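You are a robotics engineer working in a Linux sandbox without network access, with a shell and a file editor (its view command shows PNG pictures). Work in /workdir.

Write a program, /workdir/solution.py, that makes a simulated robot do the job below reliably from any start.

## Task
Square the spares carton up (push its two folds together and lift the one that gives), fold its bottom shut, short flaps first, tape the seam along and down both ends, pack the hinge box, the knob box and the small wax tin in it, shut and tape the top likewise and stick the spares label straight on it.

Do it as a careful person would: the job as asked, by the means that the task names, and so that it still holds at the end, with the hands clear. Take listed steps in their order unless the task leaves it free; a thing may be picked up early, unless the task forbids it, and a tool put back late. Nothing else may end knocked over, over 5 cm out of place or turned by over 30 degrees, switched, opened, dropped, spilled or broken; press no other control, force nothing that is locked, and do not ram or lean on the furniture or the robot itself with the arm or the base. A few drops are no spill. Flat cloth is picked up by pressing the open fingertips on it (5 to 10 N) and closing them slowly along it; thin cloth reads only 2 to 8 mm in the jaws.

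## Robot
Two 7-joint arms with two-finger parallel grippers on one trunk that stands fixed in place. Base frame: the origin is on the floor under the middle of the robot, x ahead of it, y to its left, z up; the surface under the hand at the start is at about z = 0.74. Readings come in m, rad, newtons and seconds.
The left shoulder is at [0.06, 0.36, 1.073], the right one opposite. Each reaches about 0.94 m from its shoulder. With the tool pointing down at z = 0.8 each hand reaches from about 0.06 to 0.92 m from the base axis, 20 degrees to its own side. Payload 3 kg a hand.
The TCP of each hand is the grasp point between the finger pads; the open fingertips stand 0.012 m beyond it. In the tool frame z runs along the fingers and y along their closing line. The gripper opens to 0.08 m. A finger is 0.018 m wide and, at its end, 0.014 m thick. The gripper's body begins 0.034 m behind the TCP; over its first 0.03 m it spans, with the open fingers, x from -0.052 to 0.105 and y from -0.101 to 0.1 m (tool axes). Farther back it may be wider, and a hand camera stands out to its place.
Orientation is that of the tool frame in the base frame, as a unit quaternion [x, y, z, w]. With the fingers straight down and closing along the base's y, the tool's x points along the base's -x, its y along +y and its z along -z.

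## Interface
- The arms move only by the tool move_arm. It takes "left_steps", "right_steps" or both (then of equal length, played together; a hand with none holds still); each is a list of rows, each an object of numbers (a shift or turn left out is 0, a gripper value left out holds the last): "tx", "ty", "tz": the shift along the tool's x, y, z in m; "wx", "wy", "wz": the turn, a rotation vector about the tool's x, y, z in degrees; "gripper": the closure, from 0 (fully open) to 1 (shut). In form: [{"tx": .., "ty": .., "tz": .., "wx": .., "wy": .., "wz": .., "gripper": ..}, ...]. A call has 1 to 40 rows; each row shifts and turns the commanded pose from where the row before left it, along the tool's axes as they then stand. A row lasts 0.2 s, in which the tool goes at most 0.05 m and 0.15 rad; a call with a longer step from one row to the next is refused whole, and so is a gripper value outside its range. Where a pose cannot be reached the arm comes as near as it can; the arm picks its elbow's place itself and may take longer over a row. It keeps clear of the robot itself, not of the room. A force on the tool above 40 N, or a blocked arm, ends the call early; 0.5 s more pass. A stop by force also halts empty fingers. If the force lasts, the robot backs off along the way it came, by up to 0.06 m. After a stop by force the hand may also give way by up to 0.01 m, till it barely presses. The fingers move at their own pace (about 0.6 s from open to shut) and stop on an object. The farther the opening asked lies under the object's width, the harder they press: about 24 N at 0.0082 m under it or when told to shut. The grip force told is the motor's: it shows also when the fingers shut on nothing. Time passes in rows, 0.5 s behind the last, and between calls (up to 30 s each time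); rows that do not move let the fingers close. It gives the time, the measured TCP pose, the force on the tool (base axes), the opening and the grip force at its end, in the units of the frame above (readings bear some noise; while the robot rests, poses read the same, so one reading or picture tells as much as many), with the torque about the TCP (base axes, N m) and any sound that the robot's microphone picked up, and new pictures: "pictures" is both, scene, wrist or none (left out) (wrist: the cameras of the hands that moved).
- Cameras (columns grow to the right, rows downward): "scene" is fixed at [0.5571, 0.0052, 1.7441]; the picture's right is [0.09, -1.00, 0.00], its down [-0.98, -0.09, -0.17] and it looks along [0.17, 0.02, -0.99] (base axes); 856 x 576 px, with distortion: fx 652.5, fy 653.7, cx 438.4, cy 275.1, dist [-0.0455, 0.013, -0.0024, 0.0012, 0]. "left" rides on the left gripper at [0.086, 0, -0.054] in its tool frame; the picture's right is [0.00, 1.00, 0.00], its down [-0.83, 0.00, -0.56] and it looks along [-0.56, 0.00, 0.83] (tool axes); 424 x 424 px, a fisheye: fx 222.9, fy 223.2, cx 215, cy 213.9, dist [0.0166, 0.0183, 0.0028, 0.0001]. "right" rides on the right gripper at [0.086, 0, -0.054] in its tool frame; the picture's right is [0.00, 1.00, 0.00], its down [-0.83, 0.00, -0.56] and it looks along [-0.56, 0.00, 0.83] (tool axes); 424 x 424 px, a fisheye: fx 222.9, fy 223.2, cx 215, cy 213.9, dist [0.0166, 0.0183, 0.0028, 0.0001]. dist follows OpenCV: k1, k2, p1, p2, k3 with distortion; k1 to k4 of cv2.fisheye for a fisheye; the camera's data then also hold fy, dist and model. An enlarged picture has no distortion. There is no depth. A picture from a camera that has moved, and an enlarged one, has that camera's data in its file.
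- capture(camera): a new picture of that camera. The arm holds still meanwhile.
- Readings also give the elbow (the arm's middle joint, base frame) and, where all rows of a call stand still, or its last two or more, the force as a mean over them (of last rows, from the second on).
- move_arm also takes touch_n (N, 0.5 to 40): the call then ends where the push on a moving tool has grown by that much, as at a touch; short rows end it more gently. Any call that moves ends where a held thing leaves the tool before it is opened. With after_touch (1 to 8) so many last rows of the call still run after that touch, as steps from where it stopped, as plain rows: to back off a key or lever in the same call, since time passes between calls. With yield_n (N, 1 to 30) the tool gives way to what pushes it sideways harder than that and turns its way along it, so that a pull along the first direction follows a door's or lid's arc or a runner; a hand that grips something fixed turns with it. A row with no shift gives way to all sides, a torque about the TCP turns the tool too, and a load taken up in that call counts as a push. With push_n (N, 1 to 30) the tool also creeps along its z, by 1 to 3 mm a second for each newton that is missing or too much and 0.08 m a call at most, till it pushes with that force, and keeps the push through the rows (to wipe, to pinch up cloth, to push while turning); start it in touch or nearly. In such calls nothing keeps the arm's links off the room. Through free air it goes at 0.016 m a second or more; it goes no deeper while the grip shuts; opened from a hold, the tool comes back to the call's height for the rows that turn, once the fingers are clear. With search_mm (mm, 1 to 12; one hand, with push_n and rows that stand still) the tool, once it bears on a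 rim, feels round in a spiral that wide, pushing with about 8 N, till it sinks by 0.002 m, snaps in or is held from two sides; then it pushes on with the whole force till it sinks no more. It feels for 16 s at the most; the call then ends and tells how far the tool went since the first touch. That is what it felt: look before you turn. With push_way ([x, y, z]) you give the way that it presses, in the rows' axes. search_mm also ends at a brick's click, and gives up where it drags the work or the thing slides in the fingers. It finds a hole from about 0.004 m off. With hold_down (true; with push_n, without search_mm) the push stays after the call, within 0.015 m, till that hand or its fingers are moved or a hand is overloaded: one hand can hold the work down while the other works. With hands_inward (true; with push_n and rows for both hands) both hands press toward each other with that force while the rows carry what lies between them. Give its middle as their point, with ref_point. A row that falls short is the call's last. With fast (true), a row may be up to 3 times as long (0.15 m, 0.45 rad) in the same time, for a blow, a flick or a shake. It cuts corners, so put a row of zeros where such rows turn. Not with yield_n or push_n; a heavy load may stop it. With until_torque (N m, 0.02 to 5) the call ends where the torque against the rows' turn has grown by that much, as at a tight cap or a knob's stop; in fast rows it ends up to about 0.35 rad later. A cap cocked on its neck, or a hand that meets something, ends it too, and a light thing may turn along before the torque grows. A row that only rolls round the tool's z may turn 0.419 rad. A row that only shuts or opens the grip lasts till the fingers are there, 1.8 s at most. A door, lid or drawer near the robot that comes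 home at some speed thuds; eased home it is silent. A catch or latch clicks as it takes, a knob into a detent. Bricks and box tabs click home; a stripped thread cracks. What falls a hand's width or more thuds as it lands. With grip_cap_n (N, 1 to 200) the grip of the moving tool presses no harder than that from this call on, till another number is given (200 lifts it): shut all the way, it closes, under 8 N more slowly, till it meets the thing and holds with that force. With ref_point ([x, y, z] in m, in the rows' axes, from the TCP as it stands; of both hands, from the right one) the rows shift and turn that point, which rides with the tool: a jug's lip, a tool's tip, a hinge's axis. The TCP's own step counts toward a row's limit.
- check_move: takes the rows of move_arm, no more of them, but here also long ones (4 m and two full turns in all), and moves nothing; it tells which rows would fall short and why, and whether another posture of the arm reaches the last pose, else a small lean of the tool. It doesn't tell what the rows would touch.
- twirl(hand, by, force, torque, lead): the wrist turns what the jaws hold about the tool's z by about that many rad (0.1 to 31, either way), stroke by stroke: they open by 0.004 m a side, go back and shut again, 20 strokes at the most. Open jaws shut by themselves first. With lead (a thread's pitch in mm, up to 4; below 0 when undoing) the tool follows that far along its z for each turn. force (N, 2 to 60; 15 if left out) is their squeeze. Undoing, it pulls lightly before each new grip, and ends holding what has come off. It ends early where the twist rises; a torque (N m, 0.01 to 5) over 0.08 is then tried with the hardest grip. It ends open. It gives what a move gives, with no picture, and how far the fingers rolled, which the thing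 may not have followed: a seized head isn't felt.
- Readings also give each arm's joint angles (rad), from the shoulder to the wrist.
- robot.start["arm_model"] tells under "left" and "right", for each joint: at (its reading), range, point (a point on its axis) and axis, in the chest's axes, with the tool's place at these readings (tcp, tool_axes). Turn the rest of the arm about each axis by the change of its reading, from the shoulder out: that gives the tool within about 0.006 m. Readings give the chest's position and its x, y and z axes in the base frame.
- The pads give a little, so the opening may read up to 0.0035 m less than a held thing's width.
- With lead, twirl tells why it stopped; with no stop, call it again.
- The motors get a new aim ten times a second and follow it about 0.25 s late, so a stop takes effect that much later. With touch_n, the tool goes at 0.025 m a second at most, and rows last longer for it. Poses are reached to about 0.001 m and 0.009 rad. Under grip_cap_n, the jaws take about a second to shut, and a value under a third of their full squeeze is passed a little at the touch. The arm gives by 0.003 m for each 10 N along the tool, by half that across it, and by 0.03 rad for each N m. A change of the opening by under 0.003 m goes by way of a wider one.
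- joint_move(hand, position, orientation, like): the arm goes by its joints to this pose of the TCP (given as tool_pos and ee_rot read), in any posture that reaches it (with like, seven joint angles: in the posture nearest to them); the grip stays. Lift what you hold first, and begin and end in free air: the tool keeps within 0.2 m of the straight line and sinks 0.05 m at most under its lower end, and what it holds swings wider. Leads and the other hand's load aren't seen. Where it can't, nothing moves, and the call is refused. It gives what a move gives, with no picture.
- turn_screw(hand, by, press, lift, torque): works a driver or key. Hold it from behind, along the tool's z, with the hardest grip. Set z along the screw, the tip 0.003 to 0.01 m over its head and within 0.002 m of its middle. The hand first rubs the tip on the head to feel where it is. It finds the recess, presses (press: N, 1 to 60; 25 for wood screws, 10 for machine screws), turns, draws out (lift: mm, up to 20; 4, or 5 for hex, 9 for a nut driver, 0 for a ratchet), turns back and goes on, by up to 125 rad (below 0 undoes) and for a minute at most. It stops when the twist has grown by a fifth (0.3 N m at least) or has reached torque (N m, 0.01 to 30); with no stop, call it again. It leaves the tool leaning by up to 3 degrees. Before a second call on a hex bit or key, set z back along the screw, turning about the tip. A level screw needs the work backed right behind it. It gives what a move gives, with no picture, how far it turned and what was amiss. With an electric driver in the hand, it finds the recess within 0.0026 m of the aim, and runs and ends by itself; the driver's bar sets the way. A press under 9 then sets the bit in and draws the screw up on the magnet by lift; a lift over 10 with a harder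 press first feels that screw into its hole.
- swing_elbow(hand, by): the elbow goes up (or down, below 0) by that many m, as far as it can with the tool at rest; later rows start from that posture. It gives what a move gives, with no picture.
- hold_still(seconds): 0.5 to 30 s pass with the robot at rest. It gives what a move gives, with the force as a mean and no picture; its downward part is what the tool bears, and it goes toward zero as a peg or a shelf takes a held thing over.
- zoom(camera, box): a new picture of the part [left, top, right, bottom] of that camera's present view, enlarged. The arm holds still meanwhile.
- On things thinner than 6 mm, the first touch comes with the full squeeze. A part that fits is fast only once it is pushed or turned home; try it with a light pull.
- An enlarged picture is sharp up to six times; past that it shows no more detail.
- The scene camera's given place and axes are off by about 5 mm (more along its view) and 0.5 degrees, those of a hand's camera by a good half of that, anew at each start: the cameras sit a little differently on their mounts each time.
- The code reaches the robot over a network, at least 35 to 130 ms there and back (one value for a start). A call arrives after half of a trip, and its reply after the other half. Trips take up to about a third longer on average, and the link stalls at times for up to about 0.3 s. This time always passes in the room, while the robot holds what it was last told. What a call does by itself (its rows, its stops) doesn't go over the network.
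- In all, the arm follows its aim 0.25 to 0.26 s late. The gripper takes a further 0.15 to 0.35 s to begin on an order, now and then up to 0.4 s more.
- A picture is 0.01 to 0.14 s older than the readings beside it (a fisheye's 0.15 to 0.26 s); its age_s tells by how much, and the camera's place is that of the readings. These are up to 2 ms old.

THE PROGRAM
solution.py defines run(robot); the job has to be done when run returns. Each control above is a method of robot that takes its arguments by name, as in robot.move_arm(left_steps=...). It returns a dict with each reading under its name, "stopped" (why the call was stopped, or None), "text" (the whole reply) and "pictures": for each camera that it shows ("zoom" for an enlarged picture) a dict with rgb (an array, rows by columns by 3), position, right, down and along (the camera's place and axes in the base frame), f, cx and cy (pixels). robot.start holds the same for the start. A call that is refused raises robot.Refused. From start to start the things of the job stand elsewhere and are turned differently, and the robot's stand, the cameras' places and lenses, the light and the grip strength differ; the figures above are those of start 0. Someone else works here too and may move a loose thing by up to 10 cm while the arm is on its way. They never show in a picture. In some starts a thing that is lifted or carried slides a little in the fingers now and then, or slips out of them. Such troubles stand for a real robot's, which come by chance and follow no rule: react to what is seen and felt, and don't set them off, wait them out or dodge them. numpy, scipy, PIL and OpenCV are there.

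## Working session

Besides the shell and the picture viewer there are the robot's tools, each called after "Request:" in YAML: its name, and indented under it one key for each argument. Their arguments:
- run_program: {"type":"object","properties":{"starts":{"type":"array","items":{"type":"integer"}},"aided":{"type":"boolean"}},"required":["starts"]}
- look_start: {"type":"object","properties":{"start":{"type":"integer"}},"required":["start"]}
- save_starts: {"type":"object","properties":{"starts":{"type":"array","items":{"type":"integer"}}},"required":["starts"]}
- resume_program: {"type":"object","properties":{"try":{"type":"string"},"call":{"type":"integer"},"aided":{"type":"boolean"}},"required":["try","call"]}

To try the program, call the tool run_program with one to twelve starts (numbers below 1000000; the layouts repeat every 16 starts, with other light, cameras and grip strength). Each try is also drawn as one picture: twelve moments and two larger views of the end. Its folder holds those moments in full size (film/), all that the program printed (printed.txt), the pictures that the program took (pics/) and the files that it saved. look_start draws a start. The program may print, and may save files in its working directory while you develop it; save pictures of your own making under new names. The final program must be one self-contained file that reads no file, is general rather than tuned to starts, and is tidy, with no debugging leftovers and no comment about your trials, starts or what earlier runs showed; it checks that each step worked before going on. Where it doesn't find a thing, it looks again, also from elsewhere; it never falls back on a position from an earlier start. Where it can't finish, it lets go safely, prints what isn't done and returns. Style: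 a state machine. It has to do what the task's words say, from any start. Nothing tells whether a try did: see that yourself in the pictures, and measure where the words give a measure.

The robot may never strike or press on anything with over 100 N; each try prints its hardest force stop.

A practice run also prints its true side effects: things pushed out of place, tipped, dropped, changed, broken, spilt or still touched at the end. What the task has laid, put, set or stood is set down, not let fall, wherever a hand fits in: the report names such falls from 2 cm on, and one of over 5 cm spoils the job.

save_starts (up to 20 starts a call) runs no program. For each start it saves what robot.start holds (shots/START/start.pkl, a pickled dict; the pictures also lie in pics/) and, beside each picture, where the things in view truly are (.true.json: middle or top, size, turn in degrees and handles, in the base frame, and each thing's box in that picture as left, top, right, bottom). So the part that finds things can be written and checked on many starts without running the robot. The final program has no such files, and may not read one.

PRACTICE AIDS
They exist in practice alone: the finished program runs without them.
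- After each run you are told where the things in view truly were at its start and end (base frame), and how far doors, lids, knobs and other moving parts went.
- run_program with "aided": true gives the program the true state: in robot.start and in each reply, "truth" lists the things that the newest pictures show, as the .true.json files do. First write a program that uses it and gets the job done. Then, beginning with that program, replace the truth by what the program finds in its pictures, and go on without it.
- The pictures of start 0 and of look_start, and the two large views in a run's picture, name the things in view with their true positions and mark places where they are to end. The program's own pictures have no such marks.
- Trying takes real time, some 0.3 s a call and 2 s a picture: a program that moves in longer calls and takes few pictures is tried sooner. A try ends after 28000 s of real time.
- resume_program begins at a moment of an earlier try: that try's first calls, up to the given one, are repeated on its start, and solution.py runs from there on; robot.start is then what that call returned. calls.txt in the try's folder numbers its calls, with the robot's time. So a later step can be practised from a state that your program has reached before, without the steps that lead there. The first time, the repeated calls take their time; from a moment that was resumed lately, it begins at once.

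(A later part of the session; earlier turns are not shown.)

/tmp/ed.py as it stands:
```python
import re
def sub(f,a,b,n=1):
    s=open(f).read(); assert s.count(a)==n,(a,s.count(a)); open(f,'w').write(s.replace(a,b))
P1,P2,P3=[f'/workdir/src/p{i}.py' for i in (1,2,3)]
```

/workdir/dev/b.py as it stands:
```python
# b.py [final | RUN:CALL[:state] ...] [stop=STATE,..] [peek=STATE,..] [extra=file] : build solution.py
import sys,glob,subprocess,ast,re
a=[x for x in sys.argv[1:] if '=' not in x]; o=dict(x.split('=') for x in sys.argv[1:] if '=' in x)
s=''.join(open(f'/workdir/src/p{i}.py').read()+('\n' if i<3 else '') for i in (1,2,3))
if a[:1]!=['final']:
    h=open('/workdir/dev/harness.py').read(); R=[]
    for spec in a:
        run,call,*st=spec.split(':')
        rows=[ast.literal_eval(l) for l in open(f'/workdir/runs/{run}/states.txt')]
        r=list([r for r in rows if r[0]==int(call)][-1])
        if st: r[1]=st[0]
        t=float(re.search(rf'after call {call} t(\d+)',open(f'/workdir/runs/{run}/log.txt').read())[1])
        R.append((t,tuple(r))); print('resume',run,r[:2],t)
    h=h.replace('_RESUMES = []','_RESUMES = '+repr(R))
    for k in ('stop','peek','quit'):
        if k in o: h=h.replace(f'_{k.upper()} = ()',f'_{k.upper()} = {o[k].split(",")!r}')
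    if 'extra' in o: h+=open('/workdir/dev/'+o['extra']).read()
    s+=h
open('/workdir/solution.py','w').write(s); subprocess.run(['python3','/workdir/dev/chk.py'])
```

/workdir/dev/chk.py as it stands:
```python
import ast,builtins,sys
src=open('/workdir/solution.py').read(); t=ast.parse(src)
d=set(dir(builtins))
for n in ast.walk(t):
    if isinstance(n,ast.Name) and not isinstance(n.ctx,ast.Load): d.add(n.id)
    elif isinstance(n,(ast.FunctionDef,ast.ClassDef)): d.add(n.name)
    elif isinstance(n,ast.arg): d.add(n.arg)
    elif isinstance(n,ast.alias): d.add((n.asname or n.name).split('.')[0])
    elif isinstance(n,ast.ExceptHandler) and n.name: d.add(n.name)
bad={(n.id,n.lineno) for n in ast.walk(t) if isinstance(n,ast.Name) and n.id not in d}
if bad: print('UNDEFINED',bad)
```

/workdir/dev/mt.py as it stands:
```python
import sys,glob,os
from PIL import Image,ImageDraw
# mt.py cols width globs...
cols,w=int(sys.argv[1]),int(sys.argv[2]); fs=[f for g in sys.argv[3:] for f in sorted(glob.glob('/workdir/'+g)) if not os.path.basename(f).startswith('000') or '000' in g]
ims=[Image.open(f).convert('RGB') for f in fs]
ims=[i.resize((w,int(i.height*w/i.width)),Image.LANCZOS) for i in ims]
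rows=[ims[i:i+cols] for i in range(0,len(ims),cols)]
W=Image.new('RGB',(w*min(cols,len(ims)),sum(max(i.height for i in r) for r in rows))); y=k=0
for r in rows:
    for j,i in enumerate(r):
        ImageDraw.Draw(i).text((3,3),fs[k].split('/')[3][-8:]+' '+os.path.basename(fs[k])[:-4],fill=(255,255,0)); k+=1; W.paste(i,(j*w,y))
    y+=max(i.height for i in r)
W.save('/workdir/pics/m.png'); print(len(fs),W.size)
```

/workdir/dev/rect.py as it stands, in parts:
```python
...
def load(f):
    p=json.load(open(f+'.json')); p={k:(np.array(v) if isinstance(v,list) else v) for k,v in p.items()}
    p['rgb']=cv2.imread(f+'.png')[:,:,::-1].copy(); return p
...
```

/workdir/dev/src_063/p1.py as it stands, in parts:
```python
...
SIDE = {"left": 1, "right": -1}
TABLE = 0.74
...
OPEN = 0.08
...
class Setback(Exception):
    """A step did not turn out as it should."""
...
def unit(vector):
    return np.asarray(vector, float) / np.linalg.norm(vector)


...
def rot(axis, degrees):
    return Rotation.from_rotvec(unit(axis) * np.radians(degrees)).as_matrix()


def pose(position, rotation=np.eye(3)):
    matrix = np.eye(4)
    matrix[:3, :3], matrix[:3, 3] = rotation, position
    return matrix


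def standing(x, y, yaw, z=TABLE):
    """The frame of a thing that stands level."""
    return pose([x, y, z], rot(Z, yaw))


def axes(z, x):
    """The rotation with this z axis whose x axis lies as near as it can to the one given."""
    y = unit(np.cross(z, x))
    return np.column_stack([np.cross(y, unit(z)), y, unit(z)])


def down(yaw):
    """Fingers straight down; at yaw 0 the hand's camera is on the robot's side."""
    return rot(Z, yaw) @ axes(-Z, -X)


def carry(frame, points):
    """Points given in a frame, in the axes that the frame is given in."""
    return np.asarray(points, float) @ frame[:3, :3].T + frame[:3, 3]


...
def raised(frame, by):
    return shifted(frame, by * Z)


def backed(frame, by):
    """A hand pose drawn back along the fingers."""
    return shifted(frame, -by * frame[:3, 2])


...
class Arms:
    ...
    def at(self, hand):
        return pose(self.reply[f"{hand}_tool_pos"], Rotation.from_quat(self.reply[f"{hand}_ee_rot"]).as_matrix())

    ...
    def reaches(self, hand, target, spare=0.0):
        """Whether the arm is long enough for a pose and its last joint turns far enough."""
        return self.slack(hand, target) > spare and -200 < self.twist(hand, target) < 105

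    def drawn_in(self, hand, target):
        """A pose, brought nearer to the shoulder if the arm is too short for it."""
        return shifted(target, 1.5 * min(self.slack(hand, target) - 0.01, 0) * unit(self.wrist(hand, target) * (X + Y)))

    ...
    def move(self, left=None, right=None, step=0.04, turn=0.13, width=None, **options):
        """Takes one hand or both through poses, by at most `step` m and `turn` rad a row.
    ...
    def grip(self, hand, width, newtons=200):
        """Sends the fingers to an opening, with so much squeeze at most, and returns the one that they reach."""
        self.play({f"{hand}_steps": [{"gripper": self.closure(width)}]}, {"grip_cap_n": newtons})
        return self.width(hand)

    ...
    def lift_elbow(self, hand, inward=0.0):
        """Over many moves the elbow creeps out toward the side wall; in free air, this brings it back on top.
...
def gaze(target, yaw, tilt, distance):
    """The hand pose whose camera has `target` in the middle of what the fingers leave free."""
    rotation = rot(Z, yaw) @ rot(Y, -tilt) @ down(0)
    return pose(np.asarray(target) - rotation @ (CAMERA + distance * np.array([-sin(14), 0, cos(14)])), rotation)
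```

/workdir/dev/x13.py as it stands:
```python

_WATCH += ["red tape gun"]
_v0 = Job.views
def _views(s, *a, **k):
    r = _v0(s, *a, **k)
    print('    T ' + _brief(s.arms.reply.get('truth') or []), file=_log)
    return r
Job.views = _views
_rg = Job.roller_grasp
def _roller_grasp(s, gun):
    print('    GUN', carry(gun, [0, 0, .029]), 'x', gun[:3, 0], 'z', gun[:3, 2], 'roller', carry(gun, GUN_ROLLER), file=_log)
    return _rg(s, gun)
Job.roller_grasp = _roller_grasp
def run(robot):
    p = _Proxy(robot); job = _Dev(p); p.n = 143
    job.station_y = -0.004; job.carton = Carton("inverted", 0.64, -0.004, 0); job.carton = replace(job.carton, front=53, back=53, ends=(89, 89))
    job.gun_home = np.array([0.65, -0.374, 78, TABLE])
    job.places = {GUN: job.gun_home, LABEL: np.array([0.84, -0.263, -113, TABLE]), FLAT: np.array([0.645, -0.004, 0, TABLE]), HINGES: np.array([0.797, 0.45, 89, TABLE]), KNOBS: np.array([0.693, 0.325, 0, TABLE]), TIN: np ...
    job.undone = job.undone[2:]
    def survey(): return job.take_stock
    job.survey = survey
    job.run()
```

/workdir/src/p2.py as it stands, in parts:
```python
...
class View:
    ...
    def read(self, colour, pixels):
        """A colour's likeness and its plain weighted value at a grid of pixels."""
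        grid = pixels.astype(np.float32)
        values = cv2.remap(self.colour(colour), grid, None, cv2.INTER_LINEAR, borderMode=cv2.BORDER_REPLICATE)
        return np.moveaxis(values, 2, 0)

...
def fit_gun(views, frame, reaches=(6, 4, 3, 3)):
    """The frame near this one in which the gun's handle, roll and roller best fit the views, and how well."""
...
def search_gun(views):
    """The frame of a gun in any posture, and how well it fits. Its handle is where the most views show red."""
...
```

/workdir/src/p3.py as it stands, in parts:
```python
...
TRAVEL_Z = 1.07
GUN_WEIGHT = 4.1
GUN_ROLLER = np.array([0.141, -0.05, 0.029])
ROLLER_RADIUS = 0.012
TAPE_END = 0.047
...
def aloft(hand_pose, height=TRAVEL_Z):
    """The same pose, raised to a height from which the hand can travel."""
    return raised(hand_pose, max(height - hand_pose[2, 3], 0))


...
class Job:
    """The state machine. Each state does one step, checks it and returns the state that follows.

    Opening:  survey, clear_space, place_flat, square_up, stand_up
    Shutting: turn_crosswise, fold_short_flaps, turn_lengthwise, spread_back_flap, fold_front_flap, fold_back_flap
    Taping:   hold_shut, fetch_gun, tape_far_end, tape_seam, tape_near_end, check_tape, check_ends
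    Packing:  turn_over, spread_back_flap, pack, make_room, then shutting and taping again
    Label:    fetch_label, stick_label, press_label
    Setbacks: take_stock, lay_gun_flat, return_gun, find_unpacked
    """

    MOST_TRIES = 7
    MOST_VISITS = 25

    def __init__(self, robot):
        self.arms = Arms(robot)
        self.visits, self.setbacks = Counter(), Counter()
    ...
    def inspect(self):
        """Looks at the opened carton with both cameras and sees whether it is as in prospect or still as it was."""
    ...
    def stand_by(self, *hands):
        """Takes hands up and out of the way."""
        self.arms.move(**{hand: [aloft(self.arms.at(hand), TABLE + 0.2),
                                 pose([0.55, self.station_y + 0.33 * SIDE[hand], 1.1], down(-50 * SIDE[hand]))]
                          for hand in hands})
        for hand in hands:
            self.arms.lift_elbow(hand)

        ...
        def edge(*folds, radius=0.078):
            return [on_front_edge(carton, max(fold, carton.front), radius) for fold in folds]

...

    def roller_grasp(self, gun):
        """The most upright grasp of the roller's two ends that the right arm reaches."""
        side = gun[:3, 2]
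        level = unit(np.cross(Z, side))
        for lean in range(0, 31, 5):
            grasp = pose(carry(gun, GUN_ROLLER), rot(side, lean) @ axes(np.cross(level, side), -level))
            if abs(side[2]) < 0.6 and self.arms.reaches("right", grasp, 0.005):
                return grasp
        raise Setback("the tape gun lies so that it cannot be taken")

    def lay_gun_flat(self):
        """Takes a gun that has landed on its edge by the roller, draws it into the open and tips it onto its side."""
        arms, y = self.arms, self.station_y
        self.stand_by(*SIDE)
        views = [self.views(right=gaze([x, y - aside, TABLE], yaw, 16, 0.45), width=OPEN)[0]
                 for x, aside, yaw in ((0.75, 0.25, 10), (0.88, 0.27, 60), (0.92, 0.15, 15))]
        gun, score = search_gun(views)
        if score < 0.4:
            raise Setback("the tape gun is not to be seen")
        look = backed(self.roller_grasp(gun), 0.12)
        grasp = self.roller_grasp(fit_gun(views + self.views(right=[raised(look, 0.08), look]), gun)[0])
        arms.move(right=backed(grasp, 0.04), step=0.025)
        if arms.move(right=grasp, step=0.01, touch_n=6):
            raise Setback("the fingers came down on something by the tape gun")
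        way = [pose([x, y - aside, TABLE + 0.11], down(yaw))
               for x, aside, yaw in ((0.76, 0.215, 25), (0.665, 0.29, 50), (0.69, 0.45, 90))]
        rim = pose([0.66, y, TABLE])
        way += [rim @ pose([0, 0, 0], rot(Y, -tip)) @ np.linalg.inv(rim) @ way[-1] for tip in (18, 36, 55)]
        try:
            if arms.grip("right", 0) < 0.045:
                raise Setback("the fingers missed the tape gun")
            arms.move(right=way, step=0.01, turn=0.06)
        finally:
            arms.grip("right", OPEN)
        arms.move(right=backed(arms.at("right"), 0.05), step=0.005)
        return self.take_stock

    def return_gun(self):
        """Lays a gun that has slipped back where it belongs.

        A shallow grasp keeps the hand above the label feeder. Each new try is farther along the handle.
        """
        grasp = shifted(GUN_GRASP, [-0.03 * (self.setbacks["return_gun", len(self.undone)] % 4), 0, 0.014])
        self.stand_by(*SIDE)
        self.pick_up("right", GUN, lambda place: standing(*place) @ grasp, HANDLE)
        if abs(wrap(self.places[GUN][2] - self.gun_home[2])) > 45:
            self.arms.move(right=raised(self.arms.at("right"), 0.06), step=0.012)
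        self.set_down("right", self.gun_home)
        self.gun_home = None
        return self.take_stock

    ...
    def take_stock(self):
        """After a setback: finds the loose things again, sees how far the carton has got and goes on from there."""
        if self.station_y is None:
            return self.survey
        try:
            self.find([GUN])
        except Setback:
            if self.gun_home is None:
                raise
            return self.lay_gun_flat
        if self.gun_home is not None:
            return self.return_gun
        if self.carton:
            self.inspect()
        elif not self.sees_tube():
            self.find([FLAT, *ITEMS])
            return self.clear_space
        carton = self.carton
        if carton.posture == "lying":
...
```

```bash
cd /workdir; grep -v "fit " runs/064_start325/log.txt | cut -c1-210; grep "fit card" runs/064_start325/log.txt | awk '{print $(NF-5),$(NF-4)}' | tr '\n' ' '; python3 - <<'E'
import pickle
for n,t,d in pickle.load(open('/workdir/runs/064_start325/joints.pkl','rb'))[-8:]: print(n,d['right_joint angles'],d['right_elbow'],d['right_moment'])
E
```

```text
STATE survey after call 143 t320 inverted
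STATE take_stock after call 143 t320 inverted
  144 t324 views:840<_views:1879<table_views:848 L[0.608 0.26  1.128] f[-0.3 -0.2  0.5] w31.4 R[ 0.61  -0.26   1.129] f[ 0.1  0.4 -0.9] w0.0
  145 t326 rest:244<views:841<_views:1879 L[0.608 0.26  1.128] f[ 0.   0.1 -0.3] w31.4 R[ 0.61  -0.26   1.129] f[-0.5  0.6  0.3] w0.0
    T in[ 0.638 -0.004  0.916] y0 fbf53 bbf53 lbf89 rbf89 lw88
  146 t328 views:840<_views:1879<table_views:848 L[0.68  0.373 1.127] f[-0.4  0.3  0.8] w31.4 R[ 0.68  -0.373  1.125] f[-0.4 -0.1  0.3] w0.0
  147 t329 rest:244<views:841<_views:1879 L[0.68  0.373 1.127] f[ 0.2 -0.6  1. ] w31.4 R[ 0.681 -0.371  1.126] f[-0.1  0.3  0.2] w0.0
    T in[ 0.638 -0.004  0.916] y0 fbf53 bbf53 rbf89 lbf89
  148 t332 views:840<_views:1879<table_views:848 L[0.671 0.129 1.127] f[-0.2  0.8  0. ] w31.4 R[ 0.667 -0.13   1.126] f[-0.7 -0.5 -0.2] w0.0
  149 t333 rest:244<views:841<_views:1879 L[0.67  0.129 1.127] f[0.7 0.1 0.7] w31.4 R[ 0.667 -0.131  1.126] f[ 0.  -0.5  0. ] w0.0
    T in[ 0.638 -0.004  0.916] y0 fbf53 bbf53 rbf89 lbf89 lw88
STATE lay_gun_flat after call 149 t333 inverted
  150 t336 stand_by:1089<lay_gun_flat:1429<logged:1844 L[0.55  0.328 1.099] f[-1.3  0.   0.4] w31.4 R[ 0.551 -0.335  1.103] f[0.6 0.3 0.5] w0.0
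  151 t337 lift_elbow:256<stand_by:1093<lay_gun_flat:1429 JM [ 0.1 -0.2 -0.   2.2 -0.   1.1 -0.8] -> [ 0.1 -0.2 -0.   2.2  0.   1.1 -0.8]
  152 t339 views:840<_views:1879<lay_gun_flat:1430 R[ 0.625 -0.276  1.101] f[ 0.3  0.  -0.1] w80.0
  153 t340 rest:244<views:841<_views:1879 R[ 0.625 -0.276  1.101] f[-0.8  0.2  1.2] w80.0
    T in[ 0.638 -0.004  0.916] y0 fbf53 lbf89 bbf53 rbf89 lw88
  154 t342 views:840<_views:1879<lay_gun_flat:1430 R[ 0.815 -0.384  1.103] f[ 0.2 -0.6 -0.6] w80.0
  155 t343 rest:244<views:841<_views:1879 R[ 0.815 -0.384  1.103] f[-0.4 -0.4 -1. ] w80.0
    T in[ 0.638 -0.004  0.916] y0 bbf53 lbf89 lw88 fbf53 rbf89
  156 t346 views:840<_views:1879<lay_gun_flat:1430 R[ 0.798 -0.186  1.102] f[-0.4  0.4  0.4] w80.0
  157 t347 rest:244<views:841<_views:1879 R[ 0.797 -0.187  1.102] f[-0.2  0.   0.1] w80.0
    T in[ 0.638 -0.004  0.916] y0 fbf53 rbf89 bbf53 lbf89  gun[ 1.005 -0.078  0.818] y-156 t90
    GUN [ 1.003 -0.079  0.821] x [-0.808 -0.387 -0.445] z [ 0.409 -0.911  0.051] roller [ 0.868 -0.14   0.803]
  158 t351 views:840<_views:1879<lay_gun_flat:1436 R[ 0.828 -0.154  0.915] f[-0.2 -0.3 -0.3] w80.0
  159 t352 rest:244<views:841<_views:1879 R[ 0.828 -0.154  0.915] f[-0.2  0.  -0.4] w80.0
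    T in[ 0.638 -0.004  0.916] y0 rbf89 fbf53 bbf53 lbf89  gun[ 1.005 -0.078  0.818] y-156 t90
    GUN [ 1.003 -0.077  0.82 ] x [-0.807 -0.381 -0.451] z [ 0.414 -0.91   0.028] roller [ 0.869 -0.139  0.801]
  160 t353 lay_gun_flat:1437<logged:1844 R[ 0.855 -0.143  0.839] f[ 0.   0.2 -0.2] w80.0
  161 t356 lay_gun_flat:1438<logged:1844 R[ 0.87  -0.138  0.806] f[0.6 0.3 0.2] w80.0 [the right forearm leant on something, up to 14 N: ]
  162 t357 grip:239<lay_gun_flat:1445<logged:1844 R[ 0.87  -0.138  0.806] f[-0.8 -0.1 -0.4] w55.9 g31 [the right forearm leant on something, up to 16 N: ]
  163 t366 lay_gun_flat:1447<logged:1844 R[ 0.684 -0.421  0.846] f[-0.1 -0.6  0.2] w55.9 [the right forearm leant on something, up to 13 N: ]
  164 t371 lay_gun_flat:1447<logged:1844 R[ 0.65  -0.455  0.85 ] f[-0.6  0.6  0.5] w55.8 STOP row 11 (right hand): the arm was blocked; the commanded pose is now the measured one [the right forearm leant on som
  165 t372 grip:239<lay_gun_flat:1449<logged:1844 R[ 0.65  -0.455  0.851] f[ 1.  -0.2  0.1] w80.0 [the right forearm leant on something, up to 12 N: ]
SETBACK lay_gun_flat: Setback('the arm stopped in row 11 (right hand): the arm was blocked; the commanded pose is now the measured one')
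  166 t373 let_go:817 R[ 0.65  -0.455  0.851] f[-0.4  0.2 -0.3] w80.0 STOP row 2 (right hand): the arm was blocked; the commanded pose is now the measured one [the right forearm leant on something, up to 35 N: 
  167 t374 let_go:817 L[0.55  0.327 1.098] f[ 0.7  0.2 -0.8] w31.4 [the right forearm leant on something, up to 5 N: ] [hardest press of base, trunk or arm so far: 31 N]
score 0.53 score 0.62 score 0.47 score 0.46 score 0.59 160 [0.342, 1.031, -0.113, 1.178, 0.208, 0.593, -0.29] [0.3594, -0.2651, 1.1641] [-0.02, -0.01, -0.02]
161 [0.33, 1.175, -0.11, 1.004, 0.204, 0.618, -0.269] [0.3679, -0.2632, 1.1169] [0.0, 0.0, 0.01]
162 [0.33, 1.175, -0.11, 1.004, 0.202, 0.618, -0.269] [0.3679, -0.2632, 1.1169] [0.0, 0.01, 0.04]
163 [-0.059, 0.545, -0.038, 1.92, 0.024, 0.679, -1.532] [0.2922, -0.3776, 1.3] [-0.04, 0.0, 0.01]
164 [-1.424, 1.161, 1.272, 2.133, -1.616, 0.843, -0.829] [0.1818, -0.6484, 1.1773] [0.0, 0.09, 0.03]
165 [-1.426, 1.162, 1.272, 2.133, -1.614, 0.843, -0.831] [0.1794, -0.6447, 1.1755] [0.02, -0.02, 0.02]
166 [-1.426, 1.159, 1.272, 2.133, -1.613, 0.843, -0.829] [0.1819, -0.6433, 1.1776] [-0.03, 0.0, 0.01]
167 [-1.424, 1.159, 1.274, 2.133, -1.613, 0.845, -0.829] [0.184, -0.6441, 1.1738] [0.05, 0.0, -0.01]
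```

View /workdir/runs/064_start325/film.png

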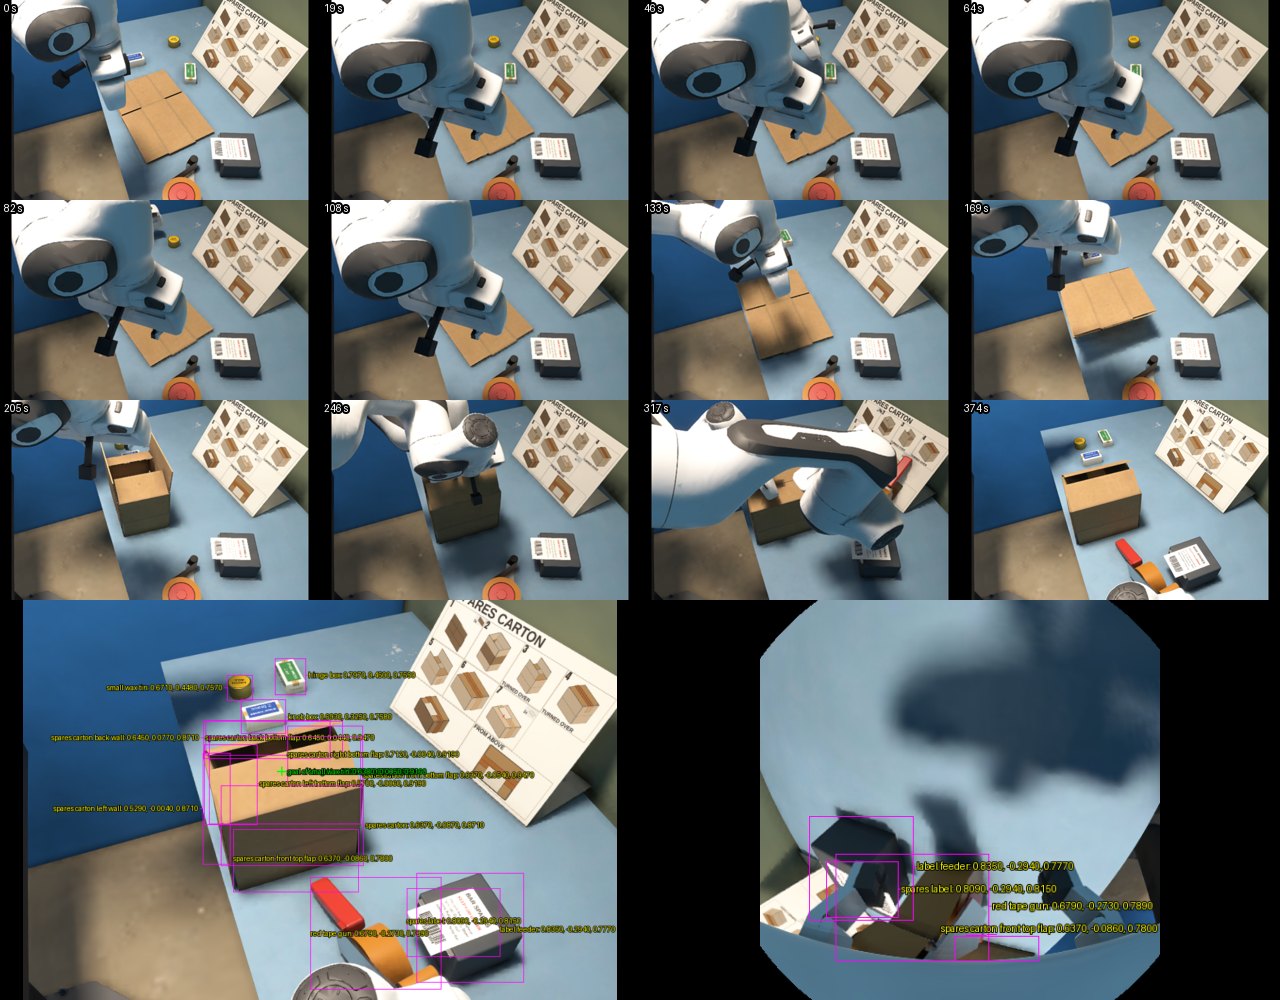

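```bash
cd /workdir; cat > /tmp/e.py <<'E'
exec(open('/tmp/ed.py').read())
s=open(P3).read(); a=s.index('    def roller_grasp'); b=s.index('    def return_gun')
s=s[:a]+'''    def roller_grasp(self, gun):
        """The most upright grasp of the roller's two ends that the right arm reaches, a little off the plate's side."""
        side = gun[:3, 2]
        level = unit(np.cross(Z, side))
        upright = rot(level, 8) @ axes(np.cross(level, side), -level)
        for lean in range(0, 36, 5):
            grasp = pose(carry(gun, GUN_ROLLER), rot(side, lean) @ upright)
            if abs(side[2]) < 0.6 and gun[:3, 0] @ level < 0 and self.arms.reaches("right", grasp, 0.002):
                return grasp
        raise Setback("the tape gun lies so that it cannot be taken")

    def take_fallen_gun(self):
        """Looks for a gun that has not landed flat and takes it by the roller."""
        arms = self.arms
        self.inspect()
        self.stand_by(*SIDE)
        views = [self.views(right=gaze([x, self.carton.y - aside, TABLE], yaw, 16, 0.45), width=OPEN)[0]
                 for x, aside, yaw in ((0.75, 0.25, 10), (0.88, 0.27, 60), (0.92, 0.15, 15))]
        gun, score = search_gun(views)
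        if score < 0.4:
            raise Setback("the tape gun is not to be seen")
        look = backed(self.roller_grasp(gun), 0.12)
        grasp = self.roller_grasp(fit_gun(views + self.views(right=[raised(look, 0.08), look]), gun)[0])
        arms.move(right=backed(grasp, 0.04), step=0.025)
        if arms.move(right=grasp, step=0.01, touch_n=6) or arms.grip("right", 0) < 0.045:
            arms.grip("right", OPEN)
            raise Setback("the fingers missed the tape gun")
        return self.lay_gun_flat

    def lay_gun_flat(self):
        """Trails the gun past the carton, roller high, till the hand is off the table and has room to roll it flat."""
        arms = self.arms
        way = [arms.drawn_in("right", aloft(arms.at("right"), TABLE + 0.26))]
        way += [pose([x, self.carton.y - aside, TABLE + height], down(yaw)) for x, aside, height, yaw in
                ((0.7, 0.14, 0.26, 10), (0.59, 0.17, 0.26, 15), (0.55, 0.33, 0.25, 15), (0.43, 0.35, 0.112, 5))]
        rim = standing(*way[-1][:2, 3], 5) @ pose(GUN_ROLLER[2] * Y)
        rolling = [rim @ pose([0, 0, 0], rot(X, -roll)) @ np.linalg.inv(rim) @ way[-1] for roll in (22, 44, 66, 87)]
        try:
            arms.move(right=way, step=0.014, turn=0.06)
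            arms.move(right=rolling, step=0.01, turn=0.06)
        finally:
            arms.grip("right", OPEN)
            arms.move(right=backed(arms.at("right"), 0.04), step=0.008)
        arms.move(right=[raised(arms.at("right"), 0.06), raised(way[-1], 0.14)])
        arms.lift_elbow("right")
        return self.take_stock

'''+s[b:]
open(P3,'w').write(s)
sub(P3,"            return self.lay_gun_flat\n        if self.gun_home","            return self.take_fallen_gun\n        if self.gun_home")
sub(P3,"take_stock, lay_gun_flat,","take_stock, take_fallen_gun, lay_gun_flat,")
E
python3 /tmp/e.py; sed -i 's/job.station_y = -0.004/job.station_y = 0.04/; s/def survey(): return job.take_stock/def survey(): return job.take_fallen_gun/' dev/x13.py; python3 dev/b.py extra=x13.py stop=hold_shut,fold_back_flap quit=lay,return,take_f peek=lay_gun_flat; cat > dev/v13.py <<'E'
import json,cv2,numpy as np,glob
for s in range(16):
    f=glob.glob(f'/workdir/shots/{s}/pics/*scene.png')[0]; im=cv2.imread(f).astype(float); p=json.load(open(f[:-4]+'.json'))
    R=np.array([p['right'],p['down'],p['along']]); o=[]
    for y in (-.5,-.45,0,0.05,.5):
        xs=np.arange(.42,.58,.002); P=np.c_[xs,0*xs+y,0*xs+.74]
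        px=cv2.projectPoints((P-p['position'])@R.T,np.zeros(3),np.zeros(3),np.array([[p['f'],0,p['cx']],[0,p['fy'],p['cy']],[0,0,1]]),np.array(p['dist']))[0][:,0].astype(int)
        c=im[px[:,1],px[:,0]]+6; b=np.log(c[:,0]/c[:,2]); d=b[3:]-b[:-3]; k=d.argmax(); o.append('%.3f(%.1f)'%(xs[k]+.003,d[k]))
    print(s,*o)
E
python3 dev/v13.py
```

```text
0 0.443(0.0) 0.513(0.2) 0.511(0.5) 0.509(0.5) 0.571(0.7)
Traceback (most recent call last):
  File "/workdir/dev/v13.py", line 8, in <module>
    c=im[px[:,1],px[:,0]]+6; b=np.log(c[:,0]/c[:,2]); d=b[3:]-b[:-3]; k=d.argmax(); o.append('%.3f(%.1f)'%(xs[k]+.003,d[k]))
      ~~^^^^^^^^^^^^^^^^^
IndexError: index 658 is out of bounds for axis 0 with size 576
```

Request:
resume_program:
  try: "063_start325"
  call: 143
  aided: true

```text
start 325: the program ran to its end; ended at 370 s after 21 calls; force stops 0; side effects: none; picture: runs/065_start325/film.png
truly, at the start (base frame, m): hinge box middle [0.897, 0.145, 0.755], turned -113.0 degrees; spares carton inside top [0.647, 0.089, 0.823], turned -83.0 degrees; knob box middle [0.699, 0.306, 0.758], turned 179.0 degrees; small wax tin middle [0.914, 0.37, 0.757], turned 154.0 degrees; spares label middle [0.84, -0.263, 0.815], turned -113.0 degrees; spares carton back bottom flap middle [0.62, -0.076, 0.751], turned to 0.0 degrees (shut 90.0, open 0.0); spares carton right bottom flap middle [0.628, -0.105, 0.745], turned to -0.0 degrees (shut 90.0, open 0.0); spares carton left bottom flap middle [0.601, 0.113, 0.748], turned to 0.0 degrees (shut 90.0, open 0.0); spares carton front bottom flap middle [0.6, 0.083, 0.742], turned to 0.0 degrees (shut 90.0, open 0.0); spares carton left wall middle [0.687, 0.124, 0.748], turned to 2.0 degrees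 (shut 90.0, open 0.0); spares carton back wall middle [0.711, -0.064, 0.751], turned to 178.0 degrees (shut 90.0, open 0.0); spares carton right wall middle [0.715, -0.094, 0.745], turned to 2.0 degrees (shut 90.0, open 0.0); red tape gun middle [0.65, -0.374, 0.769], turned 78.0 degrees; spares carton left top flap middle [0.774, 0.135, 0.748], turned to 0.0 degrees (shut 90.0, open 0.0); spares carton right top flap middle [0.801, -0.083, 0.745], turned to -0.0 degrees (shut 90.0, open 0.0); spares carton back top flap middle [0.802, -0.053, 0.751], turned to 0.0 degrees (shut 90.0, open 0.0)
truly, at the end (base frame, m): spares carton middle [0.638, -0.086, 0.871], turned 0.0 degrees; hinge box middle [0.797, 0.45, 0.755], turned -91.0 degrees; spares carton inside top [0.638, -0.004, 0.916], turned 0.0 degrees; knob box middle [0.693, 0.325, 0.758], turned -180.0 degrees; small wax tin middle [0.671, 0.448, 0.757], turned 162.0 degrees; spares label middle [0.84, -0.263, 0.815], turned -113.0 degrees; spares carton front bottom flap middle [0.638, -0.053, 0.947], turned to 53.1 degrees (shut 90.0, open 0.0); red tape gun middle [0.611, -0.216, 0.769], turned 148.0 degrees; spares carton back bottom flap middle [0.644, 0.045, 0.947], turned to 53.1 degrees (shut 90.0, open 0.0); spares carton left bottom flap middle [0.57, -0.005, 0.919], turned to 88.8 degrees (shut 90.0, open 0.0); spares carton back wall middle [0.645, 0.078, 0.871], turned to 92.4 degrees (shut 90.0, open 0.0); spares carton left wall middle [0.529, -0.003, 0.871], turned to 87.6 degrees (shut 90.0, open 0.0); spares carton front top flap middle [0.638, -0.085, 0.78], turned to 1.1 degrees (shut 90.0, open 0.0); spares carton right bottom flap middle [0.712, -0.002, 0.919], turned to 88.9 degrees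 (shut 90.0, open 0.0); spares carton left top flap middle [0.528, -0.003, 0.784], turned to -1.3 degrees (shut 90.0, open 0.0); spares carton back top flap middle [0.645, 0.077, 0.78], turned to 1.4 degrees (shut 90.0, open 0.0)
truly, parts that move: spares carton back bottom flap turns from 90 (shut) to 0 (open) degrees: 0 at the start, 0 to 53.1 on the way, 53.1 at the end; spares carton right bottom flap turns from 90 (shut) to 0 (open) degrees: -0 at the start, -0 to 88.9 on the way, 88.9 at the end; spares carton left bottom flap turns from 90 (shut) to 0 (open) degrees: 0 at the start, 0 to 88.8 on the way, 88.8 at the end; spares carton front bottom flap turns from 90 (shut) to 0 (open) degrees: 0 at the start, 0 to 53.1 on the way, 53.1 at the end; spares carton left wall turns from 90 (shut) to 0 (open) degrees: 2 at the start, 2 to 87.6 on the way, 87.6 at the end; spares carton back wall turns from 90 (shut) to 0 (open) degrees: 178 at the start, 92.4 to 178 on the way, 92.4 at the end; spares carton right wall turns from 90 (shut) to 0 (open) degrees: 2 at the start, 2 to 87.6 on the way, 87.6 at the end; spares carton left top flap turns from 90 (shut) to 0 (open) degrees: 0 at the start, -1.3 to 0 on the way, -1.3 at the end
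lay_gun_flat: the arm stopped in row 14 (right hand): the held thing left the tool; the commanded pose is now the measured one
Not done: tape the bottom, pack the carton, fold the top shut, tape the top, stick the label on.
```

```bash
cd /workdir; grep -v "fit " runs/065_start325/log.txt | tail -24| cut -c1-230;  python3 - <<'E'
import pickle
for n,t,d in pickle.load(open('/workdir/runs/065_start325/joints.pkl','rb'))[-8:]: print(n,d['right_joint angles'],d['right_elbow'],d['right_moment'])
E
python3 dev/mt.py 3 560 'runs/065_start325/pics/*scene.png'; sed -i 's/c=im\[px/px=np.clip(px,0,[855,575]); c=im[px/' dev/v13.py; python3 dev/v13.py
```

```text
  153 t340 rest:244<views:841<_views:1889 R[ 0.797 -0.185  1.101] f[ 0.3 -0.4 -0.2] w80.0
    T in[ 0.638 -0.004  0.916] y0 fbf53 rbf89 bbf53 lbf89  gun[ 1.005 -0.078  0.818] y-156 t90
    GUN [ 1.003 -0.078  0.821] x [-0.809 -0.387 -0.443] z [ 0.409 -0.911  0.05 ] roller [ 0.868 -0.14   0.804]
  154 t344 views:840<_views:1889<take_fallen_gun:1438 R[ 0.834 -0.166  0.916] f[-0.9  0.4 -0.1] w80.0
  155 t345 rest:244<views:841<_views:1889 R[ 0.834 -0.166  0.916] f[ 0.4 -1.  -0.9] w80.0
    T in[ 0.638 -0.004  0.916] y0 rbf89 fbf53 bbf53 lbf89  gun[ 1.005 -0.078  0.818] y-156 t90
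    GUN [ 1.004 -0.078  0.821] x [-0.808 -0.381 -0.45 ] z [ 0.411 -0.911  0.034] roller [ 0.869 -0.139  0.802]
  156 t347 take_fallen_gun:1439<logged:1854 R[ 0.858 -0.149  0.84 ] f[0.1 0.7 0.2] w80.0
  157 t350 take_fallen_gun:1440<logged:1854 R[ 0.868 -0.14   0.801] f[-0.2 -0.2  0.5] w80.0
  158 t351 grip:239<take_fallen_gun:1440<logged:1854 R[ 0.869 -0.14   0.801] f[ 1.2  0.7 -0.5] w56.0 g31
STATE lay_gun_flat after call 158 t351 inverted
  159 t360 lay_gun_flat:1454<logged:1854 R[ 0.571 -0.244  0.995] f[ 0.2 -0.3 -1.7] w55.5
    T  fbf53 lbf89 lw88 rbf89 bbf53  gun[ 0.628 -0.236  0.848] y-168 t88
  160 t363 lay_gun_flat:1454<logged:1854 R[ 0.498 -0.341  0.933] f[-0.2 -0.5 -0.6] w0.1 STOP row 14 (right hand): the held thing left the tool; the commanded pose is now the measured
    T  fbf53 lbf89 lw88 bbf53 rbf89  gun[ 0.611 -0.216  0.769] y148 t0
  161 t365 grip:239<lay_gun_flat:1457<logged:1854 R[ 0.499 -0.341  0.933] f[ 0.  -0.4  0.1] w80.0
    T  fbf53 lbf89 lw88 bbf53 rbf89  gun[ 0.611 -0.216  0.769] y148 t0
  162 t367 lay_gun_flat:1458<logged:1854 R[ 0.499 -0.341  0.973] f[-0.4 -0.5  0.1] w80.0
    T  fbf53 lbf89 lw88 bbf53 rbf89  gun[ 0.611 -0.216  0.769] y148 t0
SETBACK lay_gun_flat: Setback('the arm stopped in row 14 (right hand): the held thing left the tool; the commanded pose is now the measured one')
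  163 t369 let_go:817 R[ 0.498 -0.34   1.07 ] f[ 0.1 -0.5 -0.7] w80.0
    T  fbf53 bbf53 lbf89 lw88 rbf89  gun[ 0.611 -0.216  0.769] y148 t0
  164 t370 let_go:817 L[0.551 0.37  1.1  ] f[-0.1 -0.5 -0.3] w31.4
    T  fbf53 bbf53 lbf89 lw88 rbf89  gun[ 0.611 -0.216  0.769] y148 t0
157 [0.211, 1.194, 0.059, 0.962, 0.197, 0.677, -0.37] [0.3738, -0.286, 1.1136] [-0.02, -0.01, -0.03]
158 [0.215, 1.196, 0.056, 0.956, 0.194, 0.682, -0.367] [0.3735, -0.2852, 1.1102] [0.02, 0.03, -0.03]
159 [0.328, 0.023, -0.105, 2.253, 0.003, 0.864, -0.037] [0.1474, -0.3409, 1.3864] [0.16, -0.1, 0.03]
160 [0.225, -0.094, -0.182, 2.581, -0.038, 0.658, -0.108] [0.1168, -0.3641, 1.3927] [0.03, 0.0, -0.04]
161 [0.225, -0.094, -0.182, 2.581, -0.037, 0.654, -0.11] [0.1168, -0.3641, 1.3927] [-0.07, 0.03, 0.0]
162 [0.22, -0.18, -0.175, 2.55, -0.052, 0.771, -0.098] [0.0864, -0.3682, 1.397] [0.03, -0.01, 0.04]
163 [0.211, -0.33, -0.154, 2.423, -0.065, 1.047, -0.086] [0.0401, -0.3745, 1.398] [-0.05, 0.01, 0.01]
164 [0.211, -0.33, -0.154, 2.423, -0.065, 1.047, -0.086] [0.0401, -0.3745, 1.398] [-0.01, 0.01, 0.01]
6 (1680, 752)
0 0.443(0.0) 0.513(0.2) 0.511(0.5) 0.509(0.5) 0.571(0.7)
1 0.497(0.5) 0.513(0.6) 0.555(0.2) 0.555(0.3) 0.541(0.1)
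2 0.523(0.0) 0.561(0.5) 0.513(0.5) 0.513(0.3) 0.509(0.3)
3 0.553(0.0) 0.469(0.0) 0.523(0.5) 0.523(0.5) 0.561(0.0)
4 0.549(1.9) 0.445(0.4) 0.561(0.5) 0.511(0.6) 0.477(0.4)
5 0.523(1.0) 0.549(1.5) 0.501(0.4) 0.561(0.5) 0.531(0.5)
6 0.447(0.0) 0.545(0.0) 0.555(0.5) 0.555(0.5) 0.557(0.6)
7 0.557(0.4) 0.475(0.2) 0.501(0.3) 0.503(0.4) 0.541(0.2)
8 0.515(0.3) 0.505(0.6) 0.509(0.5) 0.509(0.5) 0.551(0.0)
9 0.525(0.0) 0.479(0.0) 0.507(0.4) 0.463(0.8) 0.423(0.0)
10 0.471(0.3) 0.449(0.0) 0.507(0.5) 0.507(0.5) 0.575(0.3)
11 0.479(0.1) 0.515(0.0) 0.429(0.2) 0.459(0.1) 0.485(0.0)
12 0.573(0.0) 0.495(0.0) 0.503(0.5) 0.503(0.5) 0.459(0.9)
13 0.561(0.0) 0.425(0.3) 0.475(1.2) 0.493(1.6) 0.503(0.1)
14 0.471(0.7) 0.495(0.1) 0.511(0.4) 0.511(0.5) 0.571(0.4)
15 0.561(0.1) 0.575(0.1) 0.519(0.5) 0.521(0.5) 0.573(0.0)
```

View /workdir/pics/m.png

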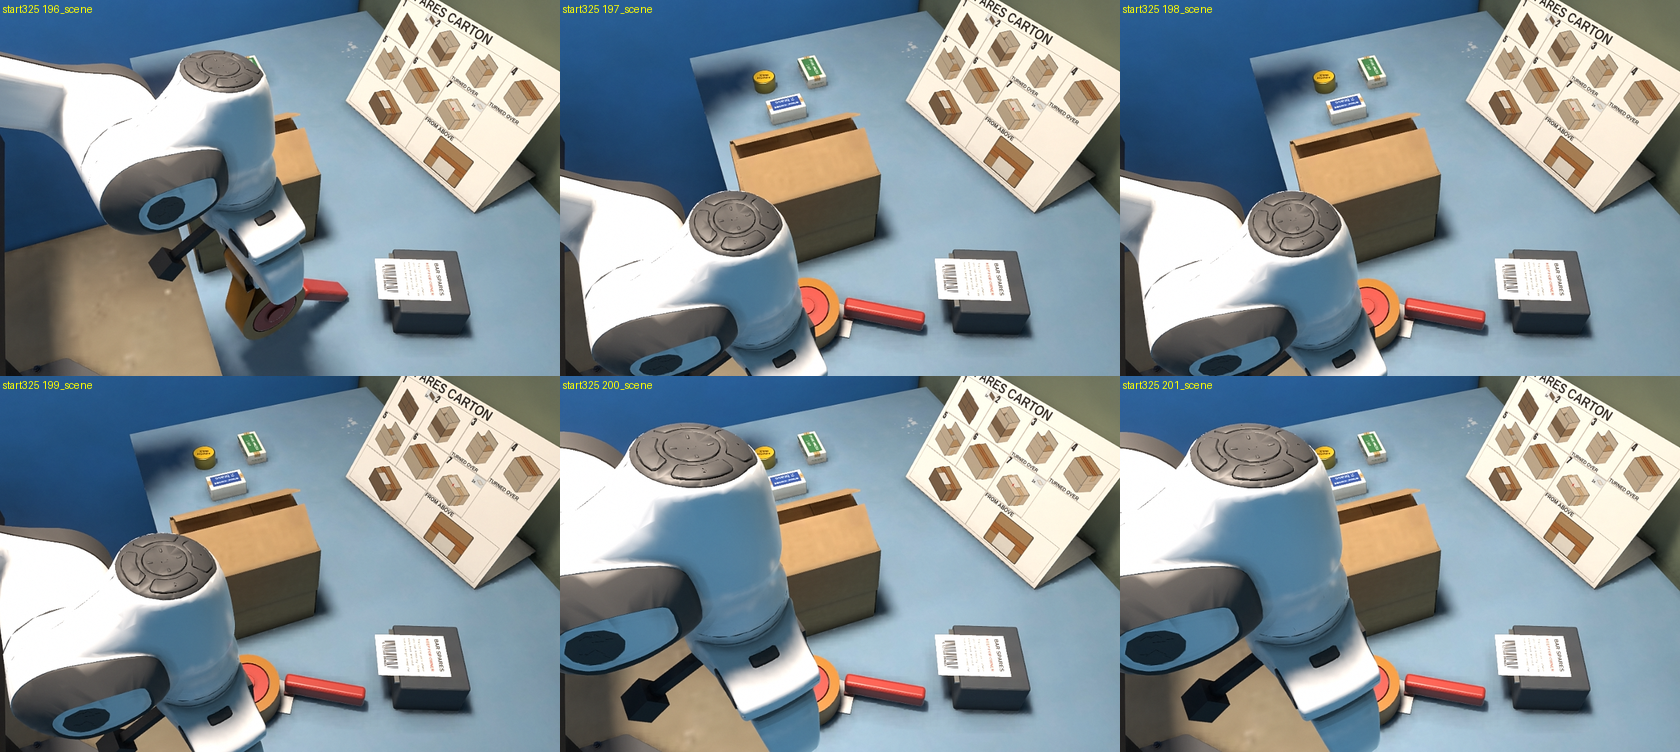

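```bash
cd /workdir; cat > /tmp/e.py <<'E'
exec(open('/tmp/ed.py').read())
s=open(P3).read(); a=s.index('    def lay_gun_flat'); b=s.index('    def return_gun')
s=s[:a]+'''    def lay_gun_flat(self):
        """Trails the gun past the carton on its handle's end and rolls it flat, the hand beyond the table's edge."""
        arms = self.arms

        def trailing(x, aside, yaw, slope=52, roll=0):
            line = rot(Z, yaw) @ rot(Y, slope)
            return pose([x, self.carton.y - aside, TABLE + 0.025] - GUN_LENGTH * line[:, 0],
                        line @ rot(X, -roll) @ rot(Y, -slope) @ down(0))

        way = [trailing(0.87, 0.11, 15), trailing(0.79, 0.135, 30), trailing(0.725, 0.205, 45)]
        rolling = [trailing(0.725, 0.205, *turn) for turn in ((26, 47, 28), (12, 34, 58), (4, 17, 80), (0, 1, 88))]
        try:
            arms.move(right=[arms.drawn_in("right", aloft(arms.at("right"), way[0][2, 3])), *way], step=0.014)
            arms.move(right=rolling, step=0.012, turn=0.06)
        finally:
            arms.grip("right", OPEN)
            arms.move(right=backed(arms.at("right"), 0.04), step=0.008)
        arms.move(right=[raised(arms.at("right"), 0.1), raised(rolling[1], 0.06), pose(way[2][:3, 3], down(20))])
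        arms.lift_elbow("right")
        return self.take_stock

'''+s[b:]
open(P3,'w').write(s)
sub(P3,"GUN_WEIGHT = 4.1\n","GUN_WEIGHT = 4.1\nGUN_LENGTH = 0.297\n")
E
python3 /tmp/e.py;  python3 dev/b.py extra=x13.py stop=hold_shut,fold_back_flap quit=return,take_f peek=lay_gun_flat
```

```text
(no output)
```

Request:
resume_program:
  try: "063_start325"
  call: 143
  aided: true

```text
start 325: the program ran to its end; ended at 404 s after 34 calls; force stops 0; side effects: none; picture: runs/066_start325/film.png
truly, at the start (base frame, m): hinge box middle [0.897, 0.145, 0.755], turned -113.0 degrees; spares carton inside top [0.647, 0.089, 0.823], turned -83.0 degrees; knob box middle [0.699, 0.306, 0.758], turned 179.0 degrees; small wax tin middle [0.914, 0.37, 0.757], turned 154.0 degrees; spares label middle [0.84, -0.263, 0.815], turned -113.0 degrees; spares carton back bottom flap middle [0.62, -0.076, 0.751], turned to 0.0 degrees (shut 90.0, open 0.0); spares carton right bottom flap middle [0.628, -0.105, 0.745], turned to -0.0 degrees (shut 90.0, open 0.0); spares carton left bottom flap middle [0.601, 0.113, 0.748], turned to 0.0 degrees (shut 90.0, open 0.0); spares carton front bottom flap middle [0.6, 0.083, 0.742], turned to 0.0 degrees (shut 90.0, open 0.0); spares carton left wall middle [0.687, 0.124, 0.748], turned to 2.0 degrees (shut 90.0, open 0.0); spares carton back wall middle [0.711, -0.064, 0.751], turned to 178.0 degrees (shut 90.0, open 0.0); spares carton right wall middle [0.715, -0.094, 0.745], turned to 2.0 degrees (shut 90.0, open 0.0); red tape gun middle [0.65, -0.374, 0.769], turned 78.0 degrees; spares carton left top flap middle [0.774, 0.135, 0.748], turned to 0.0 degrees (shut 90.0, open 0.0); spares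 carton right top flap middle [0.801, -0.083, 0.745], turned to -0.0 degrees (shut 90.0, open 0.0); spares carton back top flap middle [0.802, -0.053, 0.751], turned to 0.0 degrees (shut 90.0, open 0.0)
truly, at the end (base frame, m): spares carton middle [0.638, -0.086, 0.871], turned 0.0 degrees; hinge box middle [0.797, 0.45, 0.755], turned -91.0 degrees; spares carton inside top [0.638, -0.004, 0.916], turned 0.0 degrees; knob box middle [0.693, 0.325, 0.758], turned -180.0 degrees; small wax tin middle [0.671, 0.448, 0.757], turned 162.0 degrees; spares label middle [0.84, -0.263, 0.815], turned -113.0 degrees; spares carton front bottom flap middle [0.638, -0.053, 0.947], turned to 53.1 degrees (shut 90.0, open 0.0); spares carton left bottom flap middle [0.57, -0.005, 0.919], turned to 88.8 degrees (shut 90.0, open 0.0); spares carton left wall middle [0.529, -0.003, 0.871], turned to 87.6 degrees (shut 90.0, open 0.0); spares carton right bottom flap middle [0.712, -0.002, 0.919], turned to 88.9 degrees (shut 90.0, open 0.0); red tape gun middle [0.557, -0.252, 0.769], turned -130.0 degrees; spares carton back bottom flap middle [0.644, 0.045, 0.947], turned to 53.1 degrees (shut 90.0, open 0.0); spares carton front top flap middle [0.638, -0.085, 0.78], turned to 1.1 degrees (shut 90.0, open 0.0); spares carton right wall middle [0.753, -0.004, 0.871], turned to 87.6 degrees (shut 90.0, open 0.0); spares carton left top flap middle [0.528, -0.003, 0.784], turned to -1.3 degrees (shut 90.0, open 0.0); spares carton back wall middle [0.645, 0.078, 0.871], turned to 92.4 degrees (shut 90.0, open 0.0)
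truly, parts that move: spares carton back bottom flap turns from 90 (shut) to 0 (open) degrees: 0 at the start, 0 to 53.1 on the way, 53.1 at the end; spares carton right bottom flap turns from 90 (shut) to 0 (open) degrees: -0 at the start, -0 to 88.9 on the way, 88.9 at the end; spares carton left bottom flap turns from 90 (shut) to 0 (open) degrees: 0 at the start, 0 to 88.8 on the way, 88.8 at the end; spares carton front bottom flap turns from 90 (shut) to 0 (open) degrees: 0 at the start, 0 to 53.1 on the way, 53.1 at the end; spares carton left wall turns from 90 (shut) to 0 (open) degrees: 2 at the start, 2 to 87.6 on the way, 87.6 at the end; spares carton back wall turns from 90 (shut) to 0 (open) degrees: 178 at the start, 92.4 to 178 on the way, 92.4 at the end; spares carton right wall turns from 90 (shut) to 0 (open) degrees: 2 at the start, 2 to 87.6 on the way, 87.6 at the end; spares carton left top flap turns from 90 (shut) to 0 (open) degrees: 0 at the start, -1.3 to 0 on the way, -1.3 at the end
lay_gun_flat: the arm stopped in row 25 (right hand): the held thing left the tool; the commanded pose is now the measured one
return_gun: the arm stopped in row 7 (right hand): the held thing left the tool; the commanded pose is now the measured one
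Not done: tape the bottom, pack the carton, fold the top shut, tape the top, stick the label on.
```

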